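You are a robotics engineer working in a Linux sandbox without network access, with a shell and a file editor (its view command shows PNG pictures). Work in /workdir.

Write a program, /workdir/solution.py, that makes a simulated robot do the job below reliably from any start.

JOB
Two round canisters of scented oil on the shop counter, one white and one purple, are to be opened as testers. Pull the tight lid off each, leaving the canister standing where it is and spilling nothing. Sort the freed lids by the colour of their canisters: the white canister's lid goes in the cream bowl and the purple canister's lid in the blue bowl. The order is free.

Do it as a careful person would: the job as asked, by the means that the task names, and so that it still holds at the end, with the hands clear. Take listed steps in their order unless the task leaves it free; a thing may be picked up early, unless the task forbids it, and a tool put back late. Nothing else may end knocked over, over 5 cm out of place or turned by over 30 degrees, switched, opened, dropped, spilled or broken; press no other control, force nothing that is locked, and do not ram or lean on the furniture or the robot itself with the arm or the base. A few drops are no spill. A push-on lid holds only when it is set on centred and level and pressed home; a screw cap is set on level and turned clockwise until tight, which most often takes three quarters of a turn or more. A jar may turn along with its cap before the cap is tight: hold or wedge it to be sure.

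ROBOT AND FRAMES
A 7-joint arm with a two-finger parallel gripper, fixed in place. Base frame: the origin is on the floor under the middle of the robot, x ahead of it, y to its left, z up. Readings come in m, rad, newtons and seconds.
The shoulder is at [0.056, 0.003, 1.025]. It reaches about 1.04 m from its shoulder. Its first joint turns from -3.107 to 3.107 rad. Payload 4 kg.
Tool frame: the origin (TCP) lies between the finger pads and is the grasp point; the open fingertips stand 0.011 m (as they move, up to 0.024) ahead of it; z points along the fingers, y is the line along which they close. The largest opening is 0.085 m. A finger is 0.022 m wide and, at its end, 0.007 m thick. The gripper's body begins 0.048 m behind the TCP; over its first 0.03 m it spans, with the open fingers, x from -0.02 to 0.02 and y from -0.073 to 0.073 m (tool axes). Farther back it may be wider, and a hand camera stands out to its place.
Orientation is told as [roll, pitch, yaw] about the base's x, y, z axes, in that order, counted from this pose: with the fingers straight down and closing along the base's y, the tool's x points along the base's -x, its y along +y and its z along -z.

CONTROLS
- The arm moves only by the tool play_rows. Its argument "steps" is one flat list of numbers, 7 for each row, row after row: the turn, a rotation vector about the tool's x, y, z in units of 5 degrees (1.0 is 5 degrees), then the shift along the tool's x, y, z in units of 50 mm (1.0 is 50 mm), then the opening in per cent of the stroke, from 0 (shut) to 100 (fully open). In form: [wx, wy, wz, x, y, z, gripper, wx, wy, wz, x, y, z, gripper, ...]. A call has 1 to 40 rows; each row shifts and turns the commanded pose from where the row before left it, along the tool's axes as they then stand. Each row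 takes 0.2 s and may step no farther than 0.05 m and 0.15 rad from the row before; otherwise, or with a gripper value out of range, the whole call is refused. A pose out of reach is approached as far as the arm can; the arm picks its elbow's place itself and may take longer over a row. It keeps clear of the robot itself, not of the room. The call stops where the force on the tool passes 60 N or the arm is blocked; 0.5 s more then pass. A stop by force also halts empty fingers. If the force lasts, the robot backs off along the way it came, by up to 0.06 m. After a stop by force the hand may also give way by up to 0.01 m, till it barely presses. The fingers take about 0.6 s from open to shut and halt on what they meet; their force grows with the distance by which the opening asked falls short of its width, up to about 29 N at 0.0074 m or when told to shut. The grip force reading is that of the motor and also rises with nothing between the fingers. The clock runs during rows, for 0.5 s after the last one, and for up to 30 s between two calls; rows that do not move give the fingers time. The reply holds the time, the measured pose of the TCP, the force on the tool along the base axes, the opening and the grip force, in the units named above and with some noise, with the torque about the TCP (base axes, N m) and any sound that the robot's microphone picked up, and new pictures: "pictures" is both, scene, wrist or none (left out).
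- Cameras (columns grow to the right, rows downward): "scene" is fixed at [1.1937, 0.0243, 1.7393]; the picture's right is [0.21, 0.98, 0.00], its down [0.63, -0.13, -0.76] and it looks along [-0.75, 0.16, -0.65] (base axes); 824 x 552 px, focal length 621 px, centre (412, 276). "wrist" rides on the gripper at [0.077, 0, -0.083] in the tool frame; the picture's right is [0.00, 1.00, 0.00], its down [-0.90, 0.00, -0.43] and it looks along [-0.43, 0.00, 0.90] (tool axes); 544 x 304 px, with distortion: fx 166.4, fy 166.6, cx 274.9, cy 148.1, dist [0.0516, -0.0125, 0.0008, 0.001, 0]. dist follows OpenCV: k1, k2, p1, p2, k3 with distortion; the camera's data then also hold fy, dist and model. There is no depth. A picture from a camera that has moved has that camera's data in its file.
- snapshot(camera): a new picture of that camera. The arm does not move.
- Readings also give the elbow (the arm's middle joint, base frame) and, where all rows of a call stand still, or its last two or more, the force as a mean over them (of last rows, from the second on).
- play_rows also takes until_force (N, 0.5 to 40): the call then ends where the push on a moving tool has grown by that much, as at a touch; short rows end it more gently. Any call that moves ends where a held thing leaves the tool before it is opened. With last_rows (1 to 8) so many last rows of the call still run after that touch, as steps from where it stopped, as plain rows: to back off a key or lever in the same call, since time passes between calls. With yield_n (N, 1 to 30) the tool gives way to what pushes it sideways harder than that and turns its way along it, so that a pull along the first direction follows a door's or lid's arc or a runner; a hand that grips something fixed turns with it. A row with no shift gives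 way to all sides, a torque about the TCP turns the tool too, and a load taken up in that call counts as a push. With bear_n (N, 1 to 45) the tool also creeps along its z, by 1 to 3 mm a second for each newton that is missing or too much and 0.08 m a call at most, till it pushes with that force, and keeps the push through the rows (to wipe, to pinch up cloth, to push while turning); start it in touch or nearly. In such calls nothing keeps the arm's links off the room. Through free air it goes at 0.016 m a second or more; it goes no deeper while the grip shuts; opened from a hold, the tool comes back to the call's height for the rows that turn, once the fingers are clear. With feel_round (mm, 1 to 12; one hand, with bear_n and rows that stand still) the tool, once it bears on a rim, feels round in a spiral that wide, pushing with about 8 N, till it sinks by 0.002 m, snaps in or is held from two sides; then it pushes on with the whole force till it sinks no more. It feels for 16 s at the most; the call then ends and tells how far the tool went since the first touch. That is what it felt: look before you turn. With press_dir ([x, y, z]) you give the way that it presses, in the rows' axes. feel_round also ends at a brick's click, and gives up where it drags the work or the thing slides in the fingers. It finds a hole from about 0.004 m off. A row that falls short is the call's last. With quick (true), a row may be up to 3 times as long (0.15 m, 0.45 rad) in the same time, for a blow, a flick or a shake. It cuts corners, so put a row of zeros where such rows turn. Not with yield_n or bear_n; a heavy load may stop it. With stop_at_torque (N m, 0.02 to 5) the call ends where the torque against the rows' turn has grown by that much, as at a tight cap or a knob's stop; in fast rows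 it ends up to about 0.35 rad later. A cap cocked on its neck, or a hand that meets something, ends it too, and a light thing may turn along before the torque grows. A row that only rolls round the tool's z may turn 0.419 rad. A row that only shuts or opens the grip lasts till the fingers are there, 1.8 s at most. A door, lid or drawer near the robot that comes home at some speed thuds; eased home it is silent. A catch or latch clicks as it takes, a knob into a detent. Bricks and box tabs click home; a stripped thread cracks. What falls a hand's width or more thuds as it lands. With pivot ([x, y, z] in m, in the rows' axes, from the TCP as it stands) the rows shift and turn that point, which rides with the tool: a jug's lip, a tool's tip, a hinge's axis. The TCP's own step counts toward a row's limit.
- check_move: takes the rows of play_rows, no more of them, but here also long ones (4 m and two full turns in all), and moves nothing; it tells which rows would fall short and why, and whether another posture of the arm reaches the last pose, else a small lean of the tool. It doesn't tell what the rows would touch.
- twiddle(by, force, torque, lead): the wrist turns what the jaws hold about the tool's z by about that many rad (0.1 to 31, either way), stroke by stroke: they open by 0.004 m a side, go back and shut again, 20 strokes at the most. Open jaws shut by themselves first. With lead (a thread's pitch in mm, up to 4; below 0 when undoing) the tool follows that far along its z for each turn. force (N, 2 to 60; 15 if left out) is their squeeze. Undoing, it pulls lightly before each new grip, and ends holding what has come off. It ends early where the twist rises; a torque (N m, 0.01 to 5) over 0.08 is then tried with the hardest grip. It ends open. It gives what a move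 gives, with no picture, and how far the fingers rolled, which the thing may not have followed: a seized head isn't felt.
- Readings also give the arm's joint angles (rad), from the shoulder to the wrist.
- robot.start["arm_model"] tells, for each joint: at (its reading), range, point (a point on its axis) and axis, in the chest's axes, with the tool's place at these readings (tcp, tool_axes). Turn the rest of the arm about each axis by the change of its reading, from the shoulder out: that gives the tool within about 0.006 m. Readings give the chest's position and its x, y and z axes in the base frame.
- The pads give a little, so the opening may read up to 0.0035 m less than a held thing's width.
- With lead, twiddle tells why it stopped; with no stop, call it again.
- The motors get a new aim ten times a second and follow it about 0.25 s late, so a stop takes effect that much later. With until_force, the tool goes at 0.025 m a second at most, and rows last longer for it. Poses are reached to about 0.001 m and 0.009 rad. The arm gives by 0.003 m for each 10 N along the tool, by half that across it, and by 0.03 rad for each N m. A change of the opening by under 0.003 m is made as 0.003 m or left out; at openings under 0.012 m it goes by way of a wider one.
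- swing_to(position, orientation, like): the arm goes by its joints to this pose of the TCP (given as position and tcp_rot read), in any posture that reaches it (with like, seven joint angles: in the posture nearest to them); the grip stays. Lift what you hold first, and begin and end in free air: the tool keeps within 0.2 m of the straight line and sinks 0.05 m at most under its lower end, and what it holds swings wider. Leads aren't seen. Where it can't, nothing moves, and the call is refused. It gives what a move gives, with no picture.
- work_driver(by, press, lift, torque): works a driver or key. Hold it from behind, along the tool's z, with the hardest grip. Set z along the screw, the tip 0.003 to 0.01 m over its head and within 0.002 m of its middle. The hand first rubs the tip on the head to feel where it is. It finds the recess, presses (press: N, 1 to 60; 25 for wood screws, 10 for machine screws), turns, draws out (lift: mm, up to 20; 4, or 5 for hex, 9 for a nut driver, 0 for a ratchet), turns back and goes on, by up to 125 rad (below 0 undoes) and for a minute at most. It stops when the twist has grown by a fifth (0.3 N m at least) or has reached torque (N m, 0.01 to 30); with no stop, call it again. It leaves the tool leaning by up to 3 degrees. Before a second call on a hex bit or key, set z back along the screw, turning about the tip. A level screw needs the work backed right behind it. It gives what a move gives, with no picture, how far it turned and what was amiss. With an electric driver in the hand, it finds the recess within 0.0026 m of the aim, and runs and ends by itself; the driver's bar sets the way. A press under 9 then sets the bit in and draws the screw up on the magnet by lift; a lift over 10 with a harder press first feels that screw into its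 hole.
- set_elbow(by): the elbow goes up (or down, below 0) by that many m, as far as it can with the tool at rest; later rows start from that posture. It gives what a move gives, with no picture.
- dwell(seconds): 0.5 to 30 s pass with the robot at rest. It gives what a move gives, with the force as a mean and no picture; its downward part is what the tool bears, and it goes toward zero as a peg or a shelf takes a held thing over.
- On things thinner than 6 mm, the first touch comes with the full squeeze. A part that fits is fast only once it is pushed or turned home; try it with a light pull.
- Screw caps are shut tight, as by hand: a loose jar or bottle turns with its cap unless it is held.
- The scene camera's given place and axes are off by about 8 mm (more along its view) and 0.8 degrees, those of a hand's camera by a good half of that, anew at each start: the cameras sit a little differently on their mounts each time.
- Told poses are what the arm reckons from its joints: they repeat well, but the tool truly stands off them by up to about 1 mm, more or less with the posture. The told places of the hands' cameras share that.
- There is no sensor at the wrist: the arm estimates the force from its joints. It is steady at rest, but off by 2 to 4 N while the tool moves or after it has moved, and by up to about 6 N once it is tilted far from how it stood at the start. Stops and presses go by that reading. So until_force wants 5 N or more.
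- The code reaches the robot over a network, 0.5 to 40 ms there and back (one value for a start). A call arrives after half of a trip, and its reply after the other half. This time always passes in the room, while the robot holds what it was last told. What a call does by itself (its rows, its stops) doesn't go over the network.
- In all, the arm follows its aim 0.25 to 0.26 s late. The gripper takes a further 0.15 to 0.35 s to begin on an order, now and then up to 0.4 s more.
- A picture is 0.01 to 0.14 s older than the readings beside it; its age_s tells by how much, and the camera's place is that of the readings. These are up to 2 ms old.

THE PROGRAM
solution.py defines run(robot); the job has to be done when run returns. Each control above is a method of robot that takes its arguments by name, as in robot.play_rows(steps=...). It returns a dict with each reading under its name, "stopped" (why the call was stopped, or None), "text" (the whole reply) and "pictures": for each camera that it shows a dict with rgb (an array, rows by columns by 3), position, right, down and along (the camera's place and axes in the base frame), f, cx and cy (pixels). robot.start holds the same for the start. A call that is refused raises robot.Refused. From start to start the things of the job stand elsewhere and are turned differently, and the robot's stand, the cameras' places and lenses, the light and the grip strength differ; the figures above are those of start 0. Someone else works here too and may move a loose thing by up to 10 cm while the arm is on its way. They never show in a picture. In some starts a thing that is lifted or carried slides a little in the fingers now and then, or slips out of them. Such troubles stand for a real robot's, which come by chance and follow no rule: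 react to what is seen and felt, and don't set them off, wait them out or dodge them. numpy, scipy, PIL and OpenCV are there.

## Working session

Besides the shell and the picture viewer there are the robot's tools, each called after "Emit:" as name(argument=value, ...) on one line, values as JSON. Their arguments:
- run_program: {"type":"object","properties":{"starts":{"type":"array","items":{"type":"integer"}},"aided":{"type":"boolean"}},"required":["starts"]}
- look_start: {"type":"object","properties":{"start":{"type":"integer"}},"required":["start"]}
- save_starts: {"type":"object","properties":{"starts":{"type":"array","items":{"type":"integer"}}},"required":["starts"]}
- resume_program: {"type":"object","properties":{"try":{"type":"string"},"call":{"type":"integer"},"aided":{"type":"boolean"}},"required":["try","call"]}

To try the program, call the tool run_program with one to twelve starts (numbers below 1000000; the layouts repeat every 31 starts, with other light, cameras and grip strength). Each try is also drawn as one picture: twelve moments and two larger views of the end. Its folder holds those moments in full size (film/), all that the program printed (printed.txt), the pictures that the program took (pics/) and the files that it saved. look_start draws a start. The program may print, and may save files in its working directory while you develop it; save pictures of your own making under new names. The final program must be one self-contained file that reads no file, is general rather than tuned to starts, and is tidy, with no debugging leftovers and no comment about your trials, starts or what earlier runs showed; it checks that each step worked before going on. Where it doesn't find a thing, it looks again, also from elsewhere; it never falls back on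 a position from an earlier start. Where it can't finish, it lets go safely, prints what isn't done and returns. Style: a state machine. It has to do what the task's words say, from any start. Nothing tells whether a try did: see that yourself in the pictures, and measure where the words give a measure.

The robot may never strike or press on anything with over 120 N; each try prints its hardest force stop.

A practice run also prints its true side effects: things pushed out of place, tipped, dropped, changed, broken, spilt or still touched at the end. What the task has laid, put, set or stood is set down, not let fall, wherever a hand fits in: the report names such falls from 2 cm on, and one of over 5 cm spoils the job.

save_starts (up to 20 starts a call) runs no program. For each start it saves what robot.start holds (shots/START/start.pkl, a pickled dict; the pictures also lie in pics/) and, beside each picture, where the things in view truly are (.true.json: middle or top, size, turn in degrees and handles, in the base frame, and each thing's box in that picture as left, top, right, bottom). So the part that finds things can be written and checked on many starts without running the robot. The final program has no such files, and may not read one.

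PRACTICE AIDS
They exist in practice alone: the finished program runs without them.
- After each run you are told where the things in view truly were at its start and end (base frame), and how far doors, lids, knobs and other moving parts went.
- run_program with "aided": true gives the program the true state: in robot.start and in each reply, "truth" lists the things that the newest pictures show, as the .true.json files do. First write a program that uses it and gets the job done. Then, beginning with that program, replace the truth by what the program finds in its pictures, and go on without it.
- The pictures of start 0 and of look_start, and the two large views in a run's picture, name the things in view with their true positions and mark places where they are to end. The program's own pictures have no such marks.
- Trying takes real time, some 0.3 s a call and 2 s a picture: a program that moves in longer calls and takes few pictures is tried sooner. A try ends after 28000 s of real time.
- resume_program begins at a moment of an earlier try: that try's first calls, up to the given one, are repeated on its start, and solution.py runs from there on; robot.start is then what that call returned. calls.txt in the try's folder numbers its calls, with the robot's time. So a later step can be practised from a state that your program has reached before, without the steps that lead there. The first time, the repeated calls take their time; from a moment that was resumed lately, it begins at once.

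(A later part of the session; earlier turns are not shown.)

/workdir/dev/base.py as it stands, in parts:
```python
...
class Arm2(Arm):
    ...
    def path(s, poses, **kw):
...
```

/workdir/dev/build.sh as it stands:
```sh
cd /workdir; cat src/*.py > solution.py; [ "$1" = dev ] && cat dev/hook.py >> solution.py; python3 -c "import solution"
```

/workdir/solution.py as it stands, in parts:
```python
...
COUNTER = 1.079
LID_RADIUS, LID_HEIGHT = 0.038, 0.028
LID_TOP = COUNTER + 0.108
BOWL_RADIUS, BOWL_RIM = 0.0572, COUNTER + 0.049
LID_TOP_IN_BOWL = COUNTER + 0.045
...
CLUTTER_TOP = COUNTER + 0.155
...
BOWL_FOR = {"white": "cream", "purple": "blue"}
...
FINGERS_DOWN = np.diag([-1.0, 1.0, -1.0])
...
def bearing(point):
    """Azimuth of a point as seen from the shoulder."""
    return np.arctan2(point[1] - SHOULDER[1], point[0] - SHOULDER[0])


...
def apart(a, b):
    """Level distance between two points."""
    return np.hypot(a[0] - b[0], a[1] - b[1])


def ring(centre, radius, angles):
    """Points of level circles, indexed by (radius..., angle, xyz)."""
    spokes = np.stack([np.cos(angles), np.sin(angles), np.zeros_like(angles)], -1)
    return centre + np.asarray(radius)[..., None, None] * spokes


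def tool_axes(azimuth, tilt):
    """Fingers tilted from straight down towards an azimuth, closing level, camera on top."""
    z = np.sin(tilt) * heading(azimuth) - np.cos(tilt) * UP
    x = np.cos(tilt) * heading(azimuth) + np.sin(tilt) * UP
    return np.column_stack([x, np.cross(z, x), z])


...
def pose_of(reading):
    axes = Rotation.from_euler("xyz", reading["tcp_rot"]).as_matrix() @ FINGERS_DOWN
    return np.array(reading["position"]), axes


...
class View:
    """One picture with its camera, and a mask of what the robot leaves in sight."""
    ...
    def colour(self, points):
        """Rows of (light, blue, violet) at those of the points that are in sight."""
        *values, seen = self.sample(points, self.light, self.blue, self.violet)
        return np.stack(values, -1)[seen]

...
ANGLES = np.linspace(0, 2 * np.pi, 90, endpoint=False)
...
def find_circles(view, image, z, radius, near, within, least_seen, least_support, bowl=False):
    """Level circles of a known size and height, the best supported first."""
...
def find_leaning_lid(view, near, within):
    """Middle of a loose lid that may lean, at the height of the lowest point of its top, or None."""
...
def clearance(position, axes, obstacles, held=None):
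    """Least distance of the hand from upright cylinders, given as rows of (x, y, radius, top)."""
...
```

View /workdir/pics/z.png

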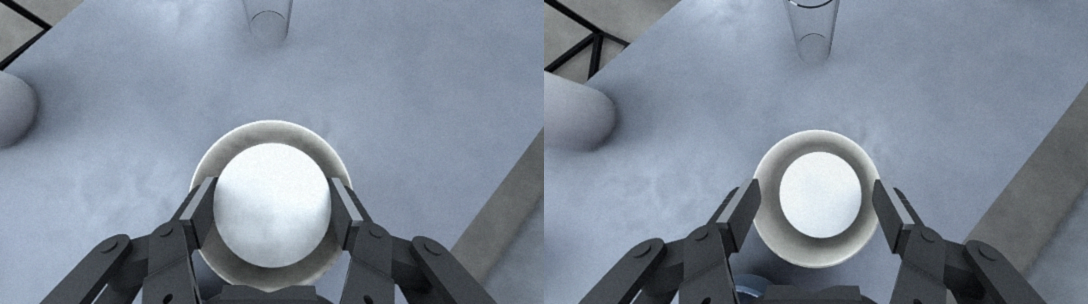

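```bash
cd /workdir && cat > dev/replay.py <<'E'
"""reading rebuilt from a saved wrist picture of a clean run"""
import sys,pickle,json; sys.path.insert(0,'.')
from solution import *
def reading(f,ref,gap):
    j=json.load(open(f+'.json')); j={k:np.array(v) if isinstance(v,list) else v for k,v in j.items()}; j['rgb']=cv2.imread(f+'.png')[...,::-1].copy()
    p,A=pose_of(ref); c=ref['pictures']['wrist']; C=lambda c:np.column_stack([c['right'],c['down'],c['along']])
    A2=C(j)@np.linalg.inv(C(c))@A; p2=j['position']-A2@A.T@(c['position']-p)
    return dict(position=p2,tcp_rot=Rotation.from_matrix(A2@FINGERS_DOWN).as_euler('xyz'),finger_gap=gap,pictures={'wrist':j})
E
python3 - <<'E'
import sys; sys.path.insert(0,'dev')
from replay import *
np.set_printoptions(precision=4,suppress=True)
L=pickle.load(open('runs/037_start5804/log.pkl','rb')); off=L[-1]['off']['wrist']
r=reading('runs/036_start5804/pics/079_wrist',L[0],.0796); print(r['position'])
v=View(r,'wrist',off); near=np.array([.5,.404,LID_TOP_IN_BOWL])
for dx in (0,.001,.002,.003):
  n=near+[dx,-dx,0]; print(find_leaning_lid(v,n,.025),[(c.centre,round(c.radius,4),round(c.support,2),round(c.seen,2)) for c in find_circles(v,v.light,n[2],LID_RADIUS,n,.025,.3,.3)])
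c=find_circles(v,v.light,n[2],LID_RADIUS,n,.025,.3,.3)[0]; f=v.colour(ring(c.centre,c.radius*np.array([.3,.6,.94]),ANGLES))[:,0]; print(np.percentile(f,93),v.brightest,v.typical)
E
```

```text
[0.5018 0.4038 1.1693]
[0.5022 0.4016 1.1205] [(array([0.5026, 0.4019, 1.124 ]), np.float64(0.0372), np.float64(1.0), np.float64(1.0))]
[0.5022 0.4016 1.1205] [(array([0.5026, 0.4019, 1.124 ]), np.float64(0.0372), np.float64(1.0), np.float64(1.0))]
[0.5023 0.4016 1.1206] [(array([0.5026, 0.4019, 1.124 ]), np.float64(0.0372), np.float64(1.0), np.float64(1.0))]
[0.5022 0.4016 1.1205] [(array([0.5026, 0.4019, 1.124 ]), np.float64(0.0372), np.float64(1.0), np.float64(1.0))]
5.51604 5.519783069610596 5.037578582763672
```

```bash
cd /workdir && cat > dev/t_room.py <<'E'
import sys,pickle,glob; sys.path[:0]=['.','dev']
from solution import *
from multiprocessing import Pool
def one(d):
    L=pickle.load(open(d+'/log.pkl','rb')); out=[]
    for l in L:
        for A in l.get('after',[]):
            if A['state'] in('grip','set_down'):
                g=A['grasp'] if A['state']=='grip' else A['release']
                rows=[[*p[:2],.01,CLUTTER_TOP] for p in A['clutter']]+[[*g[0][:2],2,COUNTER-.015]]
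                rows+=[[*p[:2],LID_RADIUS,LID_TOP] if k in BOWL_FOR else [*p[:2],BOWL_RADIUS,BOWL_RIM] for k,p in A['places'].items() if apart(p,g[0])>.03]
                out.append((round(1000*clearance(g[0],tool_axes(g[1],g[2]),np.array(rows))),d[5:],int(d.split('start')[1])%31,A['state'],A['colour'],'t%d'%np.degrees(g[2]),'s%d'%np.degrees(g[1]-bearing(g[0])),len(A['clutter'])))
    return out
with Pool(2) as p: R=[x for r in p.map(one,[d for d in sorted(glob.glob('runs/*')) if int(d[5:8]) in map(int,sys.argv[1:])]) for x in r]
for r in sorted(R)[:12]: print(*r)
print([r[1:] for r in R if int(r[5][1:])>54 and r[3]=='grip'])
E
python3 dev/t_room.py 23 24 25 30 31 32 37
```

```text
8 025_start808 2 grip purple t26 s0 45
10 031_start1046 23 grip purple t23 s-9 82
19 032_start20011 16 grip white t42 s-10 60
20 032_start1049 26 grip purple t22 s9 38
20 032_start35022 23 grip purple t22 s0 53
21 024_start26 26 grip purple t35 s69 71
21 025_start606 17 grip purple t22 s19 64
21 030_start1032 9 grip purple t22 s-20 64
22 023_start21 21 grip purple t22 s59 13
22 031_start1037 14 set_down white t22 s29 64
22 031_start1043 20 grip purple t34 s69 90
22 032_start1051 28 grip purple t29 s70 61
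[('037_start5232', 24, 'grip', 'purple', 't62', 's60', 72), ('037_start5790', 24, 'grip', 'purple', 't63', 's60', 70)]
```

```bash
cd /workdir && sh dev/build.sh && rm -rf src_v4 && cp -r src src_v4 && awk 'length>120' solution.py | wc -l && md5sum solution.py
```

```text
0
a49f7c8182360bcf5e20e2f4bf10a282  solution.py
```

Emit:
run_program(starts=[6224,6202,6223,6222,6229,6203,6226,6221,6216,6255,6233,6215])

```text
start 6224: the program ran to its end; ended at 106 s after 67 calls; force stops 0; side effects: none; picture: runs/038_start6224/film.png
truly, at the start (base frame, m): lidded canister middle [0.847, 0.066, 1.128], turned 121.0 degrees; canister lid middle [0.847, 0.066, 1.173], turned 121.0 degrees; mixing bowl middle [0.795, -0.117, 1.104], turned 154.0 degrees; lidded canister middle [0.75, 0.236, 1.128], turned 40.0 degrees; canister lid middle [0.75, 0.236, 1.173], turned 40.0 degrees; mixing bowl middle [0.655, -0.035, 1.104], turned 44.0 degrees; marker pen middle [0.576, 0.231, 1.151], turned 135.0 degrees; pen pot middle [0.584, 0.222, 1.135], turned 125.0 degrees; marker cap middle [0.576, 0.231, 1.206], turned 135.0 degrees; marker cap middle [0.595, 0.213, 1.206], turned 135.0 degrees; marker pen middle [0.569, 0.331, 1.183], turned 135.0 degrees; marker cap middle [0.561, 0.322, 1.27], turned 135.0 degrees; pen pot middle [0.576, 0.358, 1.129], turned 125.0 degrees; pen pot middle [0.644, 0.303, 1.129], turned 125.0 degrees; marker pen middle [0.636, 0.312, 1.151], turned 135.0 degrees; marker pen middle [0.654, 0.293, 1.151], turned 135.0 degrees
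truly, at the end (base frame, m): lidded canister middle [0.847, 0.068, 1.128], turned 121.0 degrees; canister lid middle [0.795, -0.118, 1.107], turned 106.0 degrees; mixing bowl middle [0.795, -0.117, 1.104], turned 154.0 degrees; lidded canister middle [0.75, 0.237, 1.128], turned 39.0 degrees; canister lid middle [0.655, -0.036, 1.108], turned -25.0 degrees; mixing bowl middle [0.655, -0.035, 1.104], turned 44.0 degrees; marker cap middle [0.595, 0.213, 1.206], turned 135.0 degrees; marker cap middle [0.576, 0.231, 1.206], turned 135.0 degrees; marker pen middle [0.594, 0.212, 1.151], turned 135.0 degrees; marker cap middle [0.561, 0.322, 1.27], turned 135.0 degrees; marker pen middle [0.576, 0.231, 1.151], turned 135.0 degrees; pen pot middle [0.584, 0.222, 1.135], turned 125.0 degrees; marker cap middle [0.655, 0.294, 1.206], turned 135.0 degrees; marker cap middle [0.636, 0.312, 1.206], turned 135.0 degrees; marker pen middle [0.569, 0.331, 1.183], turned 135.0 degrees; marker pen middle [0.654, 0.293, 1.151], turned 135.0 degrees
Both canisters are open and each lid lies in its bowl.

start 6202: the program ran to its end; ended at 104 s after 67 calls; force stops 0; side effects: none; picture: runs/038_start6202/film.png
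truly, at the start (base frame, m): lidded canister middle [0.878, 0.157, 1.128], turned -114.0 degrees; canister lid middle [0.878, 0.157, 1.173], turned -114.0 degrees; mixing bowl middle [0.796, -0.109, 1.104], turned -27.0 degrees; lidded canister middle [0.706, 0.24, 1.128], turned -105.0 degrees; canister lid middle [0.706, 0.24, 1.173], turned -105.0 degrees; mixing bowl middle [0.62, 0.011, 1.104], turned -114.0 degrees; pen pot middle [0.599, 0.278, 1.135], turned 125.0 degrees; marker pen middle [0.59, 0.286, 1.151], turned 135.0 degrees; marker cap middle [0.609, 0.269, 1.206], turned 135.0 degrees; marker cap middle [0.591, 0.287, 1.206], turned 135.0 degrees; marker pen middle [0.669, 0.349, 1.151], turned 135.0 degrees; marker pen middle [0.584, 0.387, 1.183], turned 135.0 degrees; pen pot middle [0.659, 0.359, 1.129], turned 125.0 degrees; marker pen middle [0.651, 0.368, 1.151], turned 135.0 degrees; marker cap middle [0.669, 0.35, 1.206], turned 135.0 degrees; marker cap middle [0.651, 0.368, 1.206], turned 135.0 degrees
truly, at the end (base frame, m): lidded canister middle [0.878, 0.158, 1.128], turned -113.0 degrees; canister lid middle [0.797, -0.108, 1.107], turned -131.0 degrees; mixing bowl middle [0.796, -0.109, 1.104], turned -27.0 degrees; lidded canister middle [0.706, 0.242, 1.128], turned -104.0 degrees; canister lid middle [0.62, 0.01, 1.107], turned -114.0 degrees; mixing bowl middle [0.62, 0.011, 1.104], turned -114.0 degrees; marker cap middle [0.609, 0.269, 1.206], turned 135.0 degrees; marker cap middle [0.591, 0.287, 1.206], turned 135.0 degrees; marker pen middle [0.609, 0.268, 1.151], turned 135.0 degrees; marker pen middle [0.59, 0.286, 1.151], turned 135.0 degrees; marker cap middle [0.576, 0.378, 1.27], turned 135.0 degrees;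 pen pot middle [0.599, 0.278, 1.135], turned 125.0 degrees; marker cap middle [0.669, 0.35, 1.206], turned 135.0 degrees; marker cap middle [0.651, 0.368, 1.206], turned 135.0 degrees; marker pen middle [0.584, 0.387, 1.183], turned 135.0 degrees; marker pen middle [0.669, 0.349, 1.151], turned 135.0 degrees
Both canisters are open and each lid lies in its bowl.

start 6223: the program ran to its end; ended at 104 s after 67 calls; force stops 0; side effects: none; picture: runs/038_start6223/film.png
truly, at the start (base frame, m): lidded canister middle [0.815, 0.069, 1.128], turned 100.0 degrees; canister lid middle [0.815, 0.069, 1.173], turned 100.0 degrees; mixing bowl middle [0.807, -0.172, 1.104], turned -65.0 degrees; lidded canister middle [0.699, 0.156, 1.128], turned -134.0 degrees; canister lid middle [0.699, 0.156, 1.173], turned -134.0 degrees; mixing bowl middle [0.583, -0.052, 1.104], turned 116.0 degrees; marker pen middle [0.581, 0.226, 1.151], turned 135.0 degrees; pen pot middle [0.589, 0.217, 1.135], turned 125.0 degrees; marker pen middle [0.599, 0.207, 1.151], turned 135.0 degrees; marker cap middle [0.581, 0.226, 1.206], turned 135.0 degrees; marker cap middle [0.599, 0.208, 1.206], turned 135.0 degrees; marker cap middle [0.565, 0.318, 1.27], turned 135.0 degrees; pen pot middle [0.58, 0.354, 1.129], turned 125.0 degrees; marker cap middle [0.66, 0.289, 1.206], turned 135.0 degrees
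truly, at the end (base frame, m): lidded canister middle [0.814, 0.071, 1.128], turned 99.0 degrees; canister lid middle [0.806, -0.171, 1.107], turned 84.0 degrees; mixing bowl middle [0.807, -0.172, 1.104], turned -65.0 degrees; lidded canister middle [0.7, 0.159, 1.128], turned -133.0 degrees; canister lid middle [0.582, -0.052, 1.107], turned -143.0 degrees; mixing bowl middle [0.583, -0.052, 1.104], turned 117.0 degrees; marker cap middle [0.599, 0.208, 1.206], turned 135.0 degrees; marker cap middle [0.581, 0.226, 1.206], turned 135.0 degrees; marker pen middle [0.599, 0.207, 1.151], turned 135.0 degrees; marker cap middle [0.565, 0.318, 1.27], turned 135.0 degrees; marker pen middle [0.581, 0.226, 1.151], turned 135.0 degrees; pen pot middle [0.589, 0.217, 1.135], turned 125.0 degrees; marker cap middle [0.66, 0.289, 1.206], turned 135.0 degrees; marker cap middle [0.641, 0.307, 1.206], turned 135.0 degrees; marker pen middle [0.573, 0.327, 1.183], turned 135.0 degrees; marker cap middle [0.572, 0.363, 1.206], turned 135.0 degrees
Both canisters are open and each lid lies in its bowl.

start 6222: the program ran to its end; ended at 104 s after 67 calls; force stops 0; side effects: none; picture: runs/038_start6222/film.png
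truly, at the start (base frame, m): lidded canister middle [0.881, 0.103, 1.128], turned -122.0 degrees; canister lid middle [0.881, 0.103, 1.173], turned -122.0 degrees; mixing bowl middle [0.779, -0.049, 1.104], turned -158.0 degrees; lidded canister middle [0.672, 0.284, 1.128], turned -22.0 degrees; canister lid middle [0.672, 0.284, 1.173], turned -22.0 degrees; mixing bowl middle [0.582, 0.122, 1.104], turned -19.0 degrees; marker pen middle [0.518, 0.288, 1.151], turned 135.0 degrees; pen pot middle [0.508, 0.298, 1.135], turned 125.0 degrees; marker cap middle [0.519, 0.288, 1.206], turned 135.0 degrees; marker pen middle [0.5, 0.306, 1.151], turned 135.0 degrees; marker cap middle [0.5, 0.307, 1.206], turned 135.0 degrees; marker pen middle [0.578, 0.369, 1.151], turned 135.0 degrees; pen pot middle [0.569, 0.379, 1.129], turned 125.0 degrees; marker cap middle [0.579, 0.37, 1.206], turned 135.0 degrees; marker pen middle [0.56, 0.387, 1.151], turned 135.0 degrees; marker cap middle [0.561, 0.388, 1.206], turned 135.0 degrees
truly, at the end (base frame, m): lidded canister middle [0.88, 0.106, 1.128], turned -120.0 degrees; canister lid middle [0.779, -0.048, 1.107], turned -136.0 degrees; mixing bowl middle [0.779, -0.049, 1.104], turned -158.0 degrees; lidded canister middle [0.671, 0.286, 1.128], turned -22.0 degrees; canister lid middle [0.58, 0.123, 1.107], turned -44.0 degrees; mixing bowl middle [0.582, 0.122, 1.104], turned -19.0 degrees; marker cap middle [0.519, 0.288, 1.206], turned 135.0 degrees; marker cap middle [0.5, 0.307, 1.206], turned 135.0 degrees; marker pen middle [0.518, 0.288, 1.151], turned 135.0 degrees; marker pen middle [0.5, 0.306, 1.151], turned 135.0 degrees; marker cap middle [0.485, 0.398, 1.27], turned 135.0 degrees; pen pot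 middle [0.508, 0.298, 1.135], turned 125.0 degrees; marker cap middle [0.579, 0.37, 1.206], turned 135.0 degrees; marker cap middle [0.561, 0.388, 1.206], turned 135.0 degrees; marker pen middle [0.578, 0.369, 1.151], turned 135.0 degrees; marker pen middle [0.494, 0.407, 1.183], turned 135.0 degrees
Both canisters are open and each lid lies in its bowl.

start 6229: the program ran to its end; ended at 122 s after 78 calls; force stops 0; side effects: none; picture: runs/038_start6229/film.png
truly, at the start (base frame, m): lidded canister middle [0.836, 0.033, 1.128], turned -131.0 degrees; canister lid middle [0.836, 0.033, 1.173], turned -131.0 degrees; mixing bowl middle [0.767, -0.06, 1.104], turned 135.0 degrees; lidded canister middle [0.706, 0.283, 1.128], turned -178.0 degrees; canister lid middle [0.706, 0.283, 1.173], turned -178.0 degrees; mixing bowl middle [0.579, 0.098, 1.104], turned 62.0 degrees; marker pen middle [0.523, 0.283, 1.151], turned 135.0 degrees; pen pot middle [0.513, 0.293, 1.135], turned 125.0 degrees; marker cap middle [0.524, 0.283, 1.206], turned 135.0 degrees; marker pen middle [0.505, 0.301, 1.151], turned 135.0 degrees; marker cap middle [0.505, 0.302, 1.206], turned 135.0 degrees; pen pot middle [0.573, 0.374, 1.129], turned 125.0 degrees; marker cap middle [0.584, 0.365, 1.206], turned 135.0 degrees
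truly, at the end (base frame, m): lidded canister middle [0.836, 0.035, 1.128], turned -129.0 degrees; canister lid middle [0.767, -0.056, 1.107], turned -140.0 degrees; mixing bowl middle [0.767, -0.06, 1.104], turned 135.0 degrees; lidded canister middle [0.706, 0.286, 1.128], turned -179.0 degrees; canister lid middle [0.578, 0.098, 1.107], turned 168.0 degrees; mixing bowl middle [0.579, 0.098, 1.104], turned 62.0 degrees; marker cap middle [0.524, 0.283, 1.206], turned 135.0 degrees; marker cap middle [0.505, 0.302, 1.206], turned 135.0 degrees; marker pen middle [0.523, 0.283, 1.151], turned 135.0 degrees; marker pen middle [0.505, 0.301, 1.151], turned 135.0 degrees; pen pot middle [0.513, 0.293, 1.135], turned 125.0 degrees; marker cap middle [0.49, 0.393, 1.27], turned 135.0 degrees; marker cap middle [0.584, 0.365, 1.206], turned 135.0 degrees; marker cap middle [0.566, 0.383, 1.206], turned 135.0 degrees; marker pen middle [0.583, 0.364, 1.151], turned 135.0 degrees; marker pen middle [0.498, 0.402, 1.183], turned 135.0 degrees
Both canisters are open and each lid lies in its bowl.

start 6203: the program ran to its end; ended at 105 s after 67 calls; force stops 0; side effects: none; picture: runs/038_start6203/film.png
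truly, at the start (base frame, m): lidded canister middle [0.805, 0.19, 1.128], turned -148.0 degrees; canister lid middle [0.805, 0.19, 1.173], turned -148.0 degrees; mixing bowl middle [0.843, 0.034, 1.104], turned -156.0 degrees; lidded canister middle [0.708, 0.248, 1.128], turned -145.0 degrees; canister lid middle [0.708, 0.248, 1.173], turned -145.0 degrees; mixing bowl middle [0.614, 0.059, 1.104], turned -12.0 degrees; pen pot middle [0.55, 0.327, 1.135], turned 125.0 degrees; marker cap middle [0.561, 0.317, 1.206], turned 135.0 degrees; marker cap middle [0.542, 0.336, 1.206], turned 135.0 degrees; marker pen middle [0.62, 0.398, 1.151], turned 135.0 degrees; pen pot middle [0.61, 0.408, 1.129], turned 125.0 degrees; marker cap middle [0.621, 0.399, 1.206], turned 135.0 degrees; marker pen middle [0.602, 0.416, 1.151], turned 135.0 degrees; marker pen middle [0.535, 0.436, 1.183], turned 135.0 degrees; marker cap middle [0.602, 0.417, 1.206], turned 135.0 degrees; marker cap middle [0.527, 0.427, 1.27], turned 135.0 degrees
truly, at the end (base frame, m): lidded canister middle [0.806, 0.192, 1.128], turned -147.0 degrees; canister lid middle [0.844, 0.035, 1.107], turned -151.0 degrees; mixing bowl middle [0.843, 0.034, 1.104], turned -156.0 degrees; lidded canister middle [0.708, 0.25, 1.128], turned -145.0 degrees; canister lid middle [0.614, 0.06, 1.107], turned -160.0 degrees; mixing bowl middle [0.614, 0.059, 1.104], turned -12.0 degrees; marker cap middle [0.561, 0.317, 1.206], turned 135.0 degrees; marker cap middle [0.542, 0.336, 1.206], turned 135.0 degrees; marker pen middle [0.56, 0.317, 1.151], turned 135.0 degrees; marker pen middle [0.542, 0.335, 1.151], turned 135.0 degrees; pen pot middle [0.55, 0.327, 1.135], turned 125.0 degrees; marker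 cap middle [0.527, 0.427, 1.27], turned 135.0 degrees; marker cap middle [0.621, 0.399, 1.206], turned 135.0 degrees; marker cap middle [0.602, 0.417, 1.206], turned 135.0 degrees; marker pen middle [0.535, 0.436, 1.183], turned 135.0 degrees; marker pen middle [0.62, 0.398, 1.151], turned 135.0 degrees
Both canisters are open and each lid lies in its bowl.

start 6226: the program ran to its end; ended at 105 s after 67 calls; force stops 0; side effects: none; picture: runs/038_start6226/film.png
truly, at the start (base frame, m): lidded canister middle [0.73, 0.17, 1.128], turned -124.0 degrees; canister lid middle [0.73, 0.17, 1.173], turned -124.0 degrees; mixing bowl middle [0.624, 0.022, 1.104], turned -134.0 degrees; lidded canister middle [0.564, 0.341, 1.128], turned -124.0 degrees; canister lid middle [0.564, 0.341, 1.173], turned -124.0 degrees; mixing bowl middle [0.454, 0.109, 1.104], turned -103.0 degrees; small glass middle [0.854, -0.03, 1.119], turned 135.0 degrees; marker pen middle [0.437, 0.317, 1.151], turned 135.0 degrees; marker cap middle [0.438, 0.317, 1.206], turned 135.0 degrees; pen pot middle [0.427, 0.327, 1.135], turned 125.0 degrees; marker pen middle [0.419, 0.335, 1.151], turned 135.0 degrees; marker cap middle [0.419, 0.336, 1.206], turned 135.0 degrees
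truly, at the end (base frame, m): lidded canister middle [0.73, 0.172, 1.128], turned -121.0 degrees; canister lid middle [0.623, 0.022, 1.107], turned -134.0 degrees; mixing bowl middle [0.624, 0.022, 1.104], turned -134.0 degrees; lidded canister middle [0.562, 0.342, 1.128], turned -124.0 degrees; canister lid middle [0.453, 0.109, 1.107], turned 149.0 degrees; mixing bowl middle [0.454, 0.109, 1.104], turned -103.0 degrees; marker cap middle [0.438, 0.317, 1.206], turned 135.0 degrees; marker cap middle [0.419, 0.336, 1.206], turned 135.0 degrees; marker pen middle [0.437, 0.317, 1.151], turned 135.0 degrees; marker pen middle [0.419, 0.335, 1.151], turned 135.0 degrees; marker cap middle [0.403, 0.427, 1.27], turned 135.0 degrees; pen pot middle [0.427, 0.327, 1.135], turned 125.0 degrees; marker cap middle [0.498, 0.399, 1.206], turned 135.0 degrees; marker cap middle [0.479, 0.417, 1.206], turned 135.0 degrees; marker pen middle [0.497, 0.398, 1.151], turned 135.0 degrees; marker pen middle [0.412, 0.436, 1.183], turned 135.0 degrees
Both canisters are open and each lid lies in its bowl.

start 6221: the program ran to its end; ended at 102 s after 67 calls; force stops 0; side effects: none; picture: runs/038_start6221/film.png
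truly, at the start (base frame, m): lidded canister middle [0.72, 0.185, 1.128], turned 174.0 degrees; canister lid middle [0.72, 0.185, 1.173], turned 174.0 degrees; mixing bowl middle [0.745, -0.009, 1.104], turned 33.0 degrees; lidded canister middle [0.542, 0.238, 1.128], turned -16.0 degrees; canister lid middle [0.542, 0.238, 1.173], turned -16.0 degrees; mixing bowl middle [0.525, 0.028, 1.104], turned 90.0 degrees; marker pen middle [0.494, 0.313, 1.151], turned 135.0 degrees; small glass middle [0.911, -0.034, 1.119], turned 135.0 degrees; marker cap middle [0.494, 0.313, 1.206], turned 135.0 degrees; pen pot middle [0.484, 0.322, 1.135], turned 125.0 degrees; marker pen middle [0.475, 0.331, 1.151], turned 135.0 degrees
truly, at the end (base frame, m): lidded canister middle [0.721, 0.187, 1.128], turned 175.0 degrees; canister lid middle [0.744, -0.01, 1.107], turned 158.0 degrees; mixing bowl middle [0.745, -0.009, 1.104], turned 33.0 degrees; lidded canister middle [0.541, 0.24, 1.128], turned -17.0 degrees; canister lid middle [0.525, 0.027, 1.107], turned -91.0 degrees; mixing bowl middle [0.525, 0.028, 1.104], turned 90.0 degrees; marker cap middle [0.494, 0.313, 1.206], turned 135.0 degrees; marker cap middle [0.476, 0.331, 1.206], turned 135.0 degrees; marker pen middle [0.494, 0.313, 1.151], turned 135.0 degrees; marker pen middle [0.475, 0.331, 1.151], turned 135.0 degrees; pen pot middle [0.484, 0.322, 1.135], turned 125.0 degrees; marker cap middle [0.461, 0.423, 1.27], turned 135.0 degrees; marker cap middle [0.555, 0.394, 1.206], turned 135.0 degrees; marker cap middle [0.537, 0.412, 1.206], turned 135.0 degrees; marker pen middle [0.469, 0.431, 1.183], turned 135.0 degrees; marker pen middle [0.554, 0.393, 1.151], turned 135.0 degrees
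Both canisters are open and each lid lies in its bowl.

start 6216: the program ran to its end; ended at 104 s after 67 calls; force stops 0; side effects: none; picture: runs/038_start6216/film.png
truly, at the start (base frame, m): lidded canister middle [0.222, -0.761, 1.128], turned 113.0 degrees; canister lid middle [0.222, -0.761, 1.173], turned 113.0 degrees; mixing bowl middle [0.069, -0.71, 1.104], turned 125.0 degrees; lidded canister middle [0.326, -0.68, 1.128], turned 60.0 degrees; canister lid middle [0.326, -0.68, 1.173], turned 60.0 degrees; mixing bowl middle [0.114, -0.507, 1.104], turned -67.0 degrees; tip cup middle [0.623, -0.439, 1.129], turned 45.0 degrees; marker pen middle [0.534, -0.509, 1.183], turned 45.0 degrees; marker pen middle [0.569, -0.507, 1.151], turned 45.0 degrees; pen pot middle [0.561, -0.515, 1.129], turned 35.0 degrees; marker cap middle [0.57, -0.508, 1.206], turned 45.0 degrees; marker cap middle [0.433, -0.517, 1.206], turned 45.0 degrees; marker cap middle [0.525, -0.501, 1.27], turned 45.0 degrees; pen pot middle [0.424, -0.525, 1.135], turned 35.0 degrees; marker cap middle [0.415, -0.535, 1.206], turned 45.0 degrees
truly, at the end (base frame, m): lidded canister middle [0.224, -0.761, 1.128], turned 113.0 degrees; canister lid middle [0.071, -0.71, 1.107], turned 95.0 degrees; mixing bowl middle [0.069, -0.71, 1.104], turned 125.0 degrees; lidded canister middle [0.328, -0.68, 1.128], turned 59.0 degrees; canister lid middle [0.114, -0.505, 1.108], turned 44.0 degrees; mixing bowl middle [0.114, -0.507, 1.104], turned -67.0 degrees; marker cap middle [0.415, -0.535, 1.206], turned 45.0 degrees; marker cap middle [0.433, -0.517, 1.206], turned 45.0 degrees; marker pen middle [0.414, -0.535, 1.151], turned 45.0 degrees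; marker pen middle [0.433, -0.516, 1.151], turned 45.0 degrees; pen pot middle [0.424, -0.525, 1.135], turned 35.0 degrees; marker cap middle [0.525, -0.501, 1.27], turned 45.0 degrees; marker cap middle [0.496, -0.595, 1.206], turned 45.0 degrees; marker cap middle [0.515, -0.577, 1.206], turned 45.0 degrees
Both canisters are open and each lid lies in its bowl.

start 6255: the program ran to its end; ended at 104 s after 67 calls; force stops 0; side effects: none; picture: runs/038_start6255/film.png
truly, at the start (base frame, m): lidded canister middle [0.847, 0.066, 1.128], turned 121.0 degrees; canister lid middle [0.847, 0.066, 1.173], turned 121.0 degrees; mixing bowl middle [0.795, -0.117, 1.104], turned 154.0 degrees; lidded canister middle [0.75, 0.236, 1.128], turned 40.0 degrees; canister lid middle [0.75, 0.236, 1.173], turned 40.0 degrees; mixing bowl middle [0.655, -0.035, 1.104], turned 44.0 degrees; marker pen middle [0.576, 0.231, 1.151], turned 135.0 degrees; pen pot middle [0.584, 0.222, 1.135], turned 125.0 degrees; marker cap middle [0.576, 0.231, 1.206], turned 135.0 degrees; marker cap middle [0.595, 0.213, 1.206], turned 135.0 degrees; marker pen middle [0.569, 0.331, 1.183], turned 135.0 degrees; marker cap middle [0.561, 0.322, 1.27], turned 135.0 degrees; pen pot middle [0.576, 0.358, 1.129], turned 125.0 degrees; pen pot middle [0.644, 0.303, 1.129], turned 125.0 degrees; marker pen middle [0.636, 0.312, 1.151], turned 135.0 degrees; marker pen middle [0.654, 0.293, 1.151], turned 135.0 degrees
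truly, at the end (base frame, m): lidded canister middle [0.847, 0.069, 1.128], turned 122.0 degrees; canister lid middle [0.795, -0.117, 1.107], turned 106.0 degrees; mixing bowl middle [0.795, -0.117, 1.104], turned 155.0 degrees; lidded canister middle [0.746, 0.237, 1.128], turned 41.0 degrees; canister lid middle [0.654, -0.035, 1.107], turned -32.0 degrees; mixing bowl middle [0.655, -0.035, 1.104], turned 44.0 degrees; marker cap middle [0.595, 0.213, 1.206], turned 135.0 degrees; marker cap middle [0.576, 0.231, 1.206], turned 135.0 degrees; marker pen middle [0.594, 0.212, 1.151], turned 135.0 degrees; marker cap middle [0.561, 0.322, 1.27], turned 135.0 degrees; marker pen middle [0.576, 0.231, 1.151], turned 135.0 degrees; pen pot middle [0.584, 0.222, 1.135], turned 125.0 degrees; marker cap middle [0.655, 0.294, 1.206], turned 135.0 degrees; marker cap middle [0.636, 0.312, 1.206], turned 135.0 degrees; marker pen middle [0.569, 0.331, 1.183], turned 135.0 degrees; marker pen middle [0.654, 0.293, 1.151], turned 135.0 degrees
Both canisters are open and each lid lies in its bowl.

start 6233: the program ran to its end; ended at 113 s after 69 calls; force stops 0; side effects: none; picture: runs/038_start6233/film.png
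truly, at the start (base frame, m): lidded canister middle [0.878, 0.157, 1.128], turned -114.0 degrees; canister lid middle [0.878, 0.157, 1.173], turned -114.0 degrees; mixing bowl middle [0.796, -0.109, 1.104], turned -27.0 degrees; lidded canister middle [0.706, 0.24, 1.128], turned -105.0 degrees; canister lid middle [0.706, 0.24, 1.173], turned -105.0 degrees; mixing bowl middle [0.62, 0.011, 1.104], turned -114.0 degrees; pen pot middle [0.599, 0.278, 1.135], turned 125.0 degrees; marker cap middle [0.609, 0.269, 1.206], turned 135.0 degrees; marker cap middle [0.591, 0.287, 1.206], turned 135.0 degrees; marker pen middle [0.669, 0.349, 1.151], turned 135.0 degrees; marker pen middle [0.584, 0.387, 1.183], turned 135.0 degrees; pen pot middle [0.659, 0.359, 1.129], turned 125.0 degrees; marker cap middle [0.669, 0.35, 1.206], turned 135.0 degrees; marker cap middle [0.651, 0.368, 1.206], turned 135.0 degrees; marker cap middle [0.576, 0.378, 1.27], turned 135.0 degrees; pen pot middle [0.59, 0.414, 1.129], turned 125.0 degrees
truly, at the end (base frame, m): lidded canister middle [0.879, 0.156, 1.128], turned -115.0 degrees; canister lid middle [0.796, -0.108, 1.107], turned -131.0 degrees; mixing bowl middle [0.796, -0.109, 1.104], turned -27.0 degrees; lidded canister middle [0.706, 0.243, 1.128], turned -103.0 degrees; canister lid middle [0.616, 0.01, 1.108], turned -129.0 degrees; mixing bowl middle [0.62, 0.011, 1.104], turned -114.0 degrees; marker cap middle [0.609, 0.269, 1.206], turned 135.0 degrees; marker cap middle [0.591, 0.287, 1.206], turned 135.0 degrees; marker pen middle [0.609, 0.268, 1.151], turned 135.0 degrees; marker pen middle [0.59, 0.286, 1.151], turned 135.0 degrees; marker cap middle [0.576, 0.378, 1.27], turned 135.0 degrees; pen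 pot middle [0.599, 0.278, 1.135], turned 125.0 degrees; marker cap middle [0.669, 0.35, 1.206], turned 135.0 degrees; marker cap middle [0.651, 0.368, 1.206], turned 135.0 degrees; marker pen middle [0.584, 0.387, 1.183], turned 135.0 degrees; marker pen middle [0.669, 0.349, 1.151], turned 135.0 degrees
Both canisters are open and each lid lies in its bowl.

start 6215: the program ran to its end; ended at 108 s after 69 calls; force stops 0; side effects: none; picture: runs/038_start6215/film.png
truly, at the start (base frame, m): lidded canister middle [0.441, 0.175, 1.128], turned -2.0 degrees; canister lid middle [0.441, 0.175, 1.173], turned -2.0 degrees; mixing bowl middle [0.596, 0.378, 1.104], turned 170.0 degrees; lidded canister middle [0.486, 0.025, 1.128], turned 139.0 degrees; canister lid middle [0.486, 0.025, 1.173], turned 139.0 degrees; mixing bowl middle [0.621, 0.127, 1.104], turned -99.0 degrees; marker pen middle [0.43, -0.152, 1.151], turned -90.0 degrees; pen pot middle [0.43, -0.166, 1.129], turned -100.0 degrees; marker pen middle [0.43, -0.178, 1.151], turned -90.0 degrees; marker cap middle [0.429, -0.152, 1.206], turned -90.0 degrees; marker cap middle [0.429, -0.178, 1.206], turned -90.0 degrees; marker pen middle [0.53, -0.137, 1.151], turned -90.0 degrees; pen pot middle [0.53, -0.151, 1.135], turned -100.0 degrees; marker pen middle [0.53, -0.163, 1.151], turned -90.0 degrees; marker cap middle [0.529, -0.137, 1.206], turned -90.0 degrees; pen pot middle [0.44, -0.254, 1.129], turned -100.0 degrees
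truly, at the end (base frame, m): lidded canister middle [0.443, 0.174, 1.128], turned -4.0 degrees; canister lid middle [0.597, 0.378, 1.108], turned 8.0 degrees; mixing bowl middle [0.596, 0.378, 1.104], turned 170.0 degrees; lidded canister middle [0.487, 0.026, 1.128], turned 139.0 degrees; canister lid middle [0.62, 0.127, 1.108], turned 147.0 degrees; mixing bowl middle [0.621, 0.127, 1.104], turned -99.0 degrees; marker cap middle [0.429, -0.152, 1.206], turned -90.0 degrees; marker cap middle [0.529, -0.137, 1.206], turned -90.0 degrees; marker cap middle [0.429, -0.178, 1.206], turned -90.0 degrees; marker cap middle [0.529, -0.163, 1.206], turned -90.0 degrees; marker pen middle [0.43, -0.152, 1.151], turned -90.0 degrees; marker pen middle [0.53, -0.137, 1.151], turned -90.0 degrees; marker cap middle [0.475, -0.239, 1.27], turned -90.0 degrees; marker pen middle [0.43, -0.178, 1.151], turned -90.0 degrees; pen pot middle [0.43, -0.166, 1.129], turned -100.0 degrees; small glass middle [0.48, 0.402, 1.119], turned -90.0 degrees
Both canisters are open and each lid lies in its bowl.
```

```bash
cd /workdir && md5sum solution.py && wc -l solution.py && ls runs | tail -15 && ls runs/038_start6229
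```

```text
a49f7c8182360bcf5e20e2f4bf10a282  solution.py
1081 solution.py
037_start5232
037_start5790
037_start5804
038_start6202
038_start6203
038_start6215
038_start6216
038_start6221
038_start6222
038_start6223
038_start6224
038_start6226
038_start6229
038_start6233
038_start6255
calls.txt
film
film.png
pics
printed.txt
solution.py
```

View /workdir/runs/038_start6229/film.png

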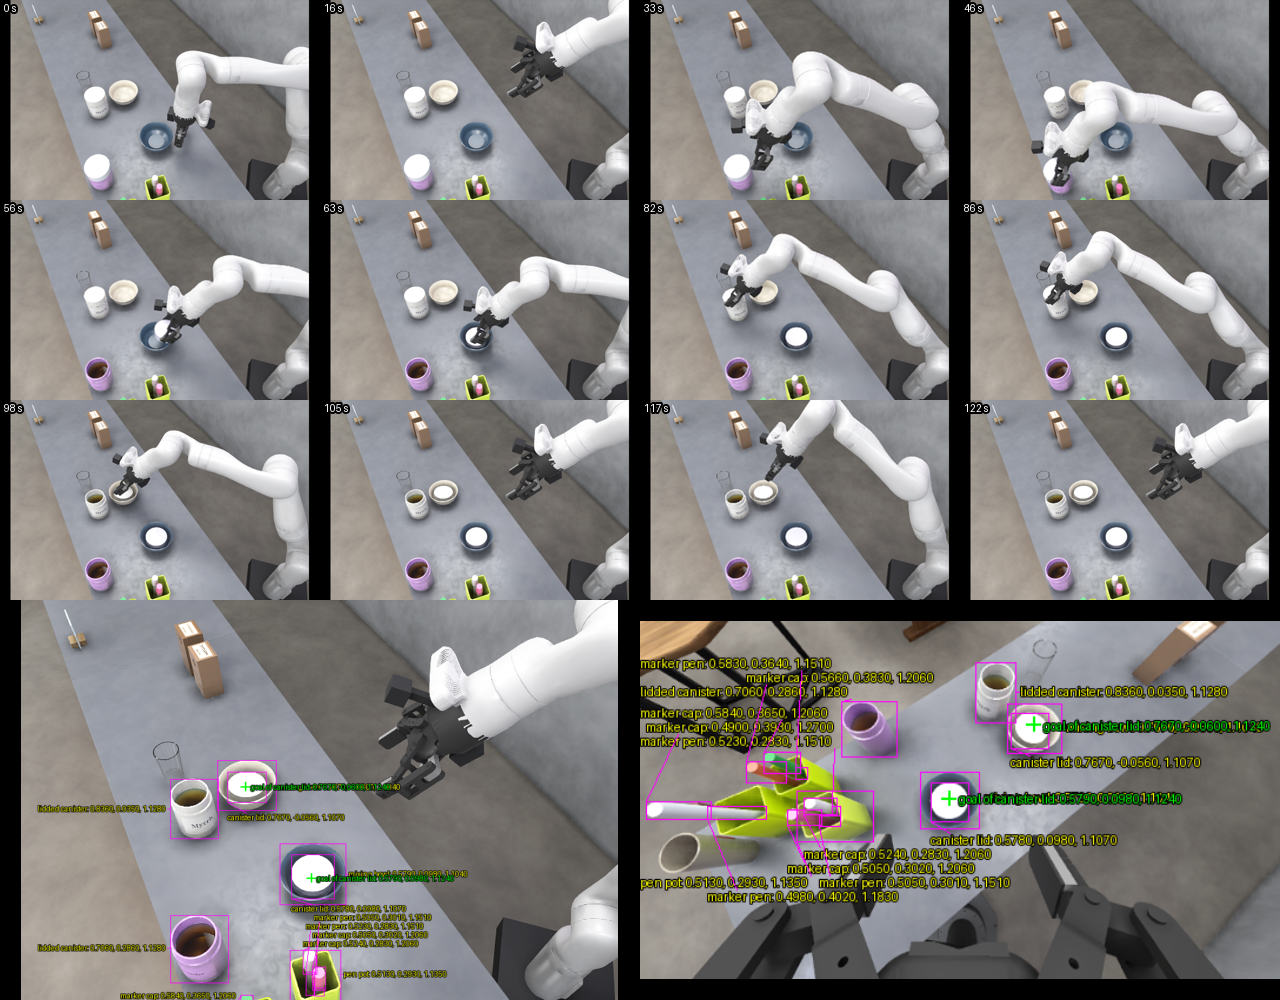

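```bash
cd /workdir && cat runs/038_start6229/printed.txt; tail -22 runs/038_start6229/calls.txt | cut -c1-160; ls runs | sed 's/.*start//' | sort -n | uniq | tr '\n' ' '; echo; ls runs | grep '^038' | sed 's/.*start//' | awk '{print $1%31}' | sort -n | tr '\n' ' '; grep -n "def \|^class " solution.py | tail -40
```

```text
Both canisters are open and each lid lies in its bowl.
57 91.0 s play_rows
58 92.2 s play_rows
59 93.9 s play_rows
60 94.6 s play_rows
61 95.8 s play_rows
62 97.3 s play_rows
63 98.0 s play_rows
64 100.0 s play_rows
65 100.4 s check_move
66 104.1 s play_rows
67 104.8 s play_rows
68 106.5 s play_rows
69 107.5 s play_rows
70 107.6 s check_move
71 110.5 s play_rows
72 111.3 s play_rows
73 115.2 s check_move
74 116.5 s play_rows
75 117.3 s play_rows
76 118.3 s check_move
77 121.3 s play_rows
78 122.0 s play_rows
0 1 2 3 4 5 6 7 8 9 10 11 12 13 14 15 16 17 18 19 21 22 23 24 25 26 28 29 30 34 37 40 58 101 202 303 404 505 606 707 808 1023 1024 1025 1026 1027 1028 1029 1030 1031 1032 1033 1034 1035 1036 1037 1038 1039 1040 1041 1042 1043 1044 1045 1046 1047 1048 1049 1050 1051 1052 1053 5006 5117 5232 5349 5468 5573 5681 5790 5804 5925 6202 6203 6215 6216 6221 6222 6223 6224 6226 6229 6233 6255 20011 35022 471033 999044 
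2 2 3 15 16 21 22 23 24 24 26 29 659:    def worn_out(self, step, limit):
665:    def obstacles(self, but_at=None):
675:    def travel(self, goal, height, step=0.03):
692:    def observe(self, known):
704:    def settle(self, seen):
710:    def notice_moves(self, view):
717:    def survey_pose(self, point, swivel=0.0):
724:    def bowl_lookout(self):
730:    def middle(self):
733:    def search(self, wanted, point, known):
743:    def sight_lid(self, within):
751:    def stray_lid(self, view):
762:    def looked_in_vain(self, place):
766:    def may_rest_at(self, lid):
770:    def in_bowl(self, lid):
773:    def open_hand(self):
777:    def give_up(self, reason):
783:    def unfold(self):
800:    def survey(self):
809:    def choose(self):
824:    def hover(self):
848:    def calibrate(self):
868:    def reach(self):
888:    def grip(self):
899:    def pry(self):
906:        def leaning(side, shift, lift):
923:    def lift(self):
940:    def carry(self):
955:    def set_down(self):
968:    def release(self):
975:    def check(self):
992:    def find_moved_canister(self):
1000:    def let_go(self):
1005:    def find_moved_bowl(self):
1016:    def unwedge(self):
1023:    def find_lost_lid(self):
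1043:    def put_back(self):
1059:    def park(self):
1072:    def report(self):
1080:def run(robot):
```

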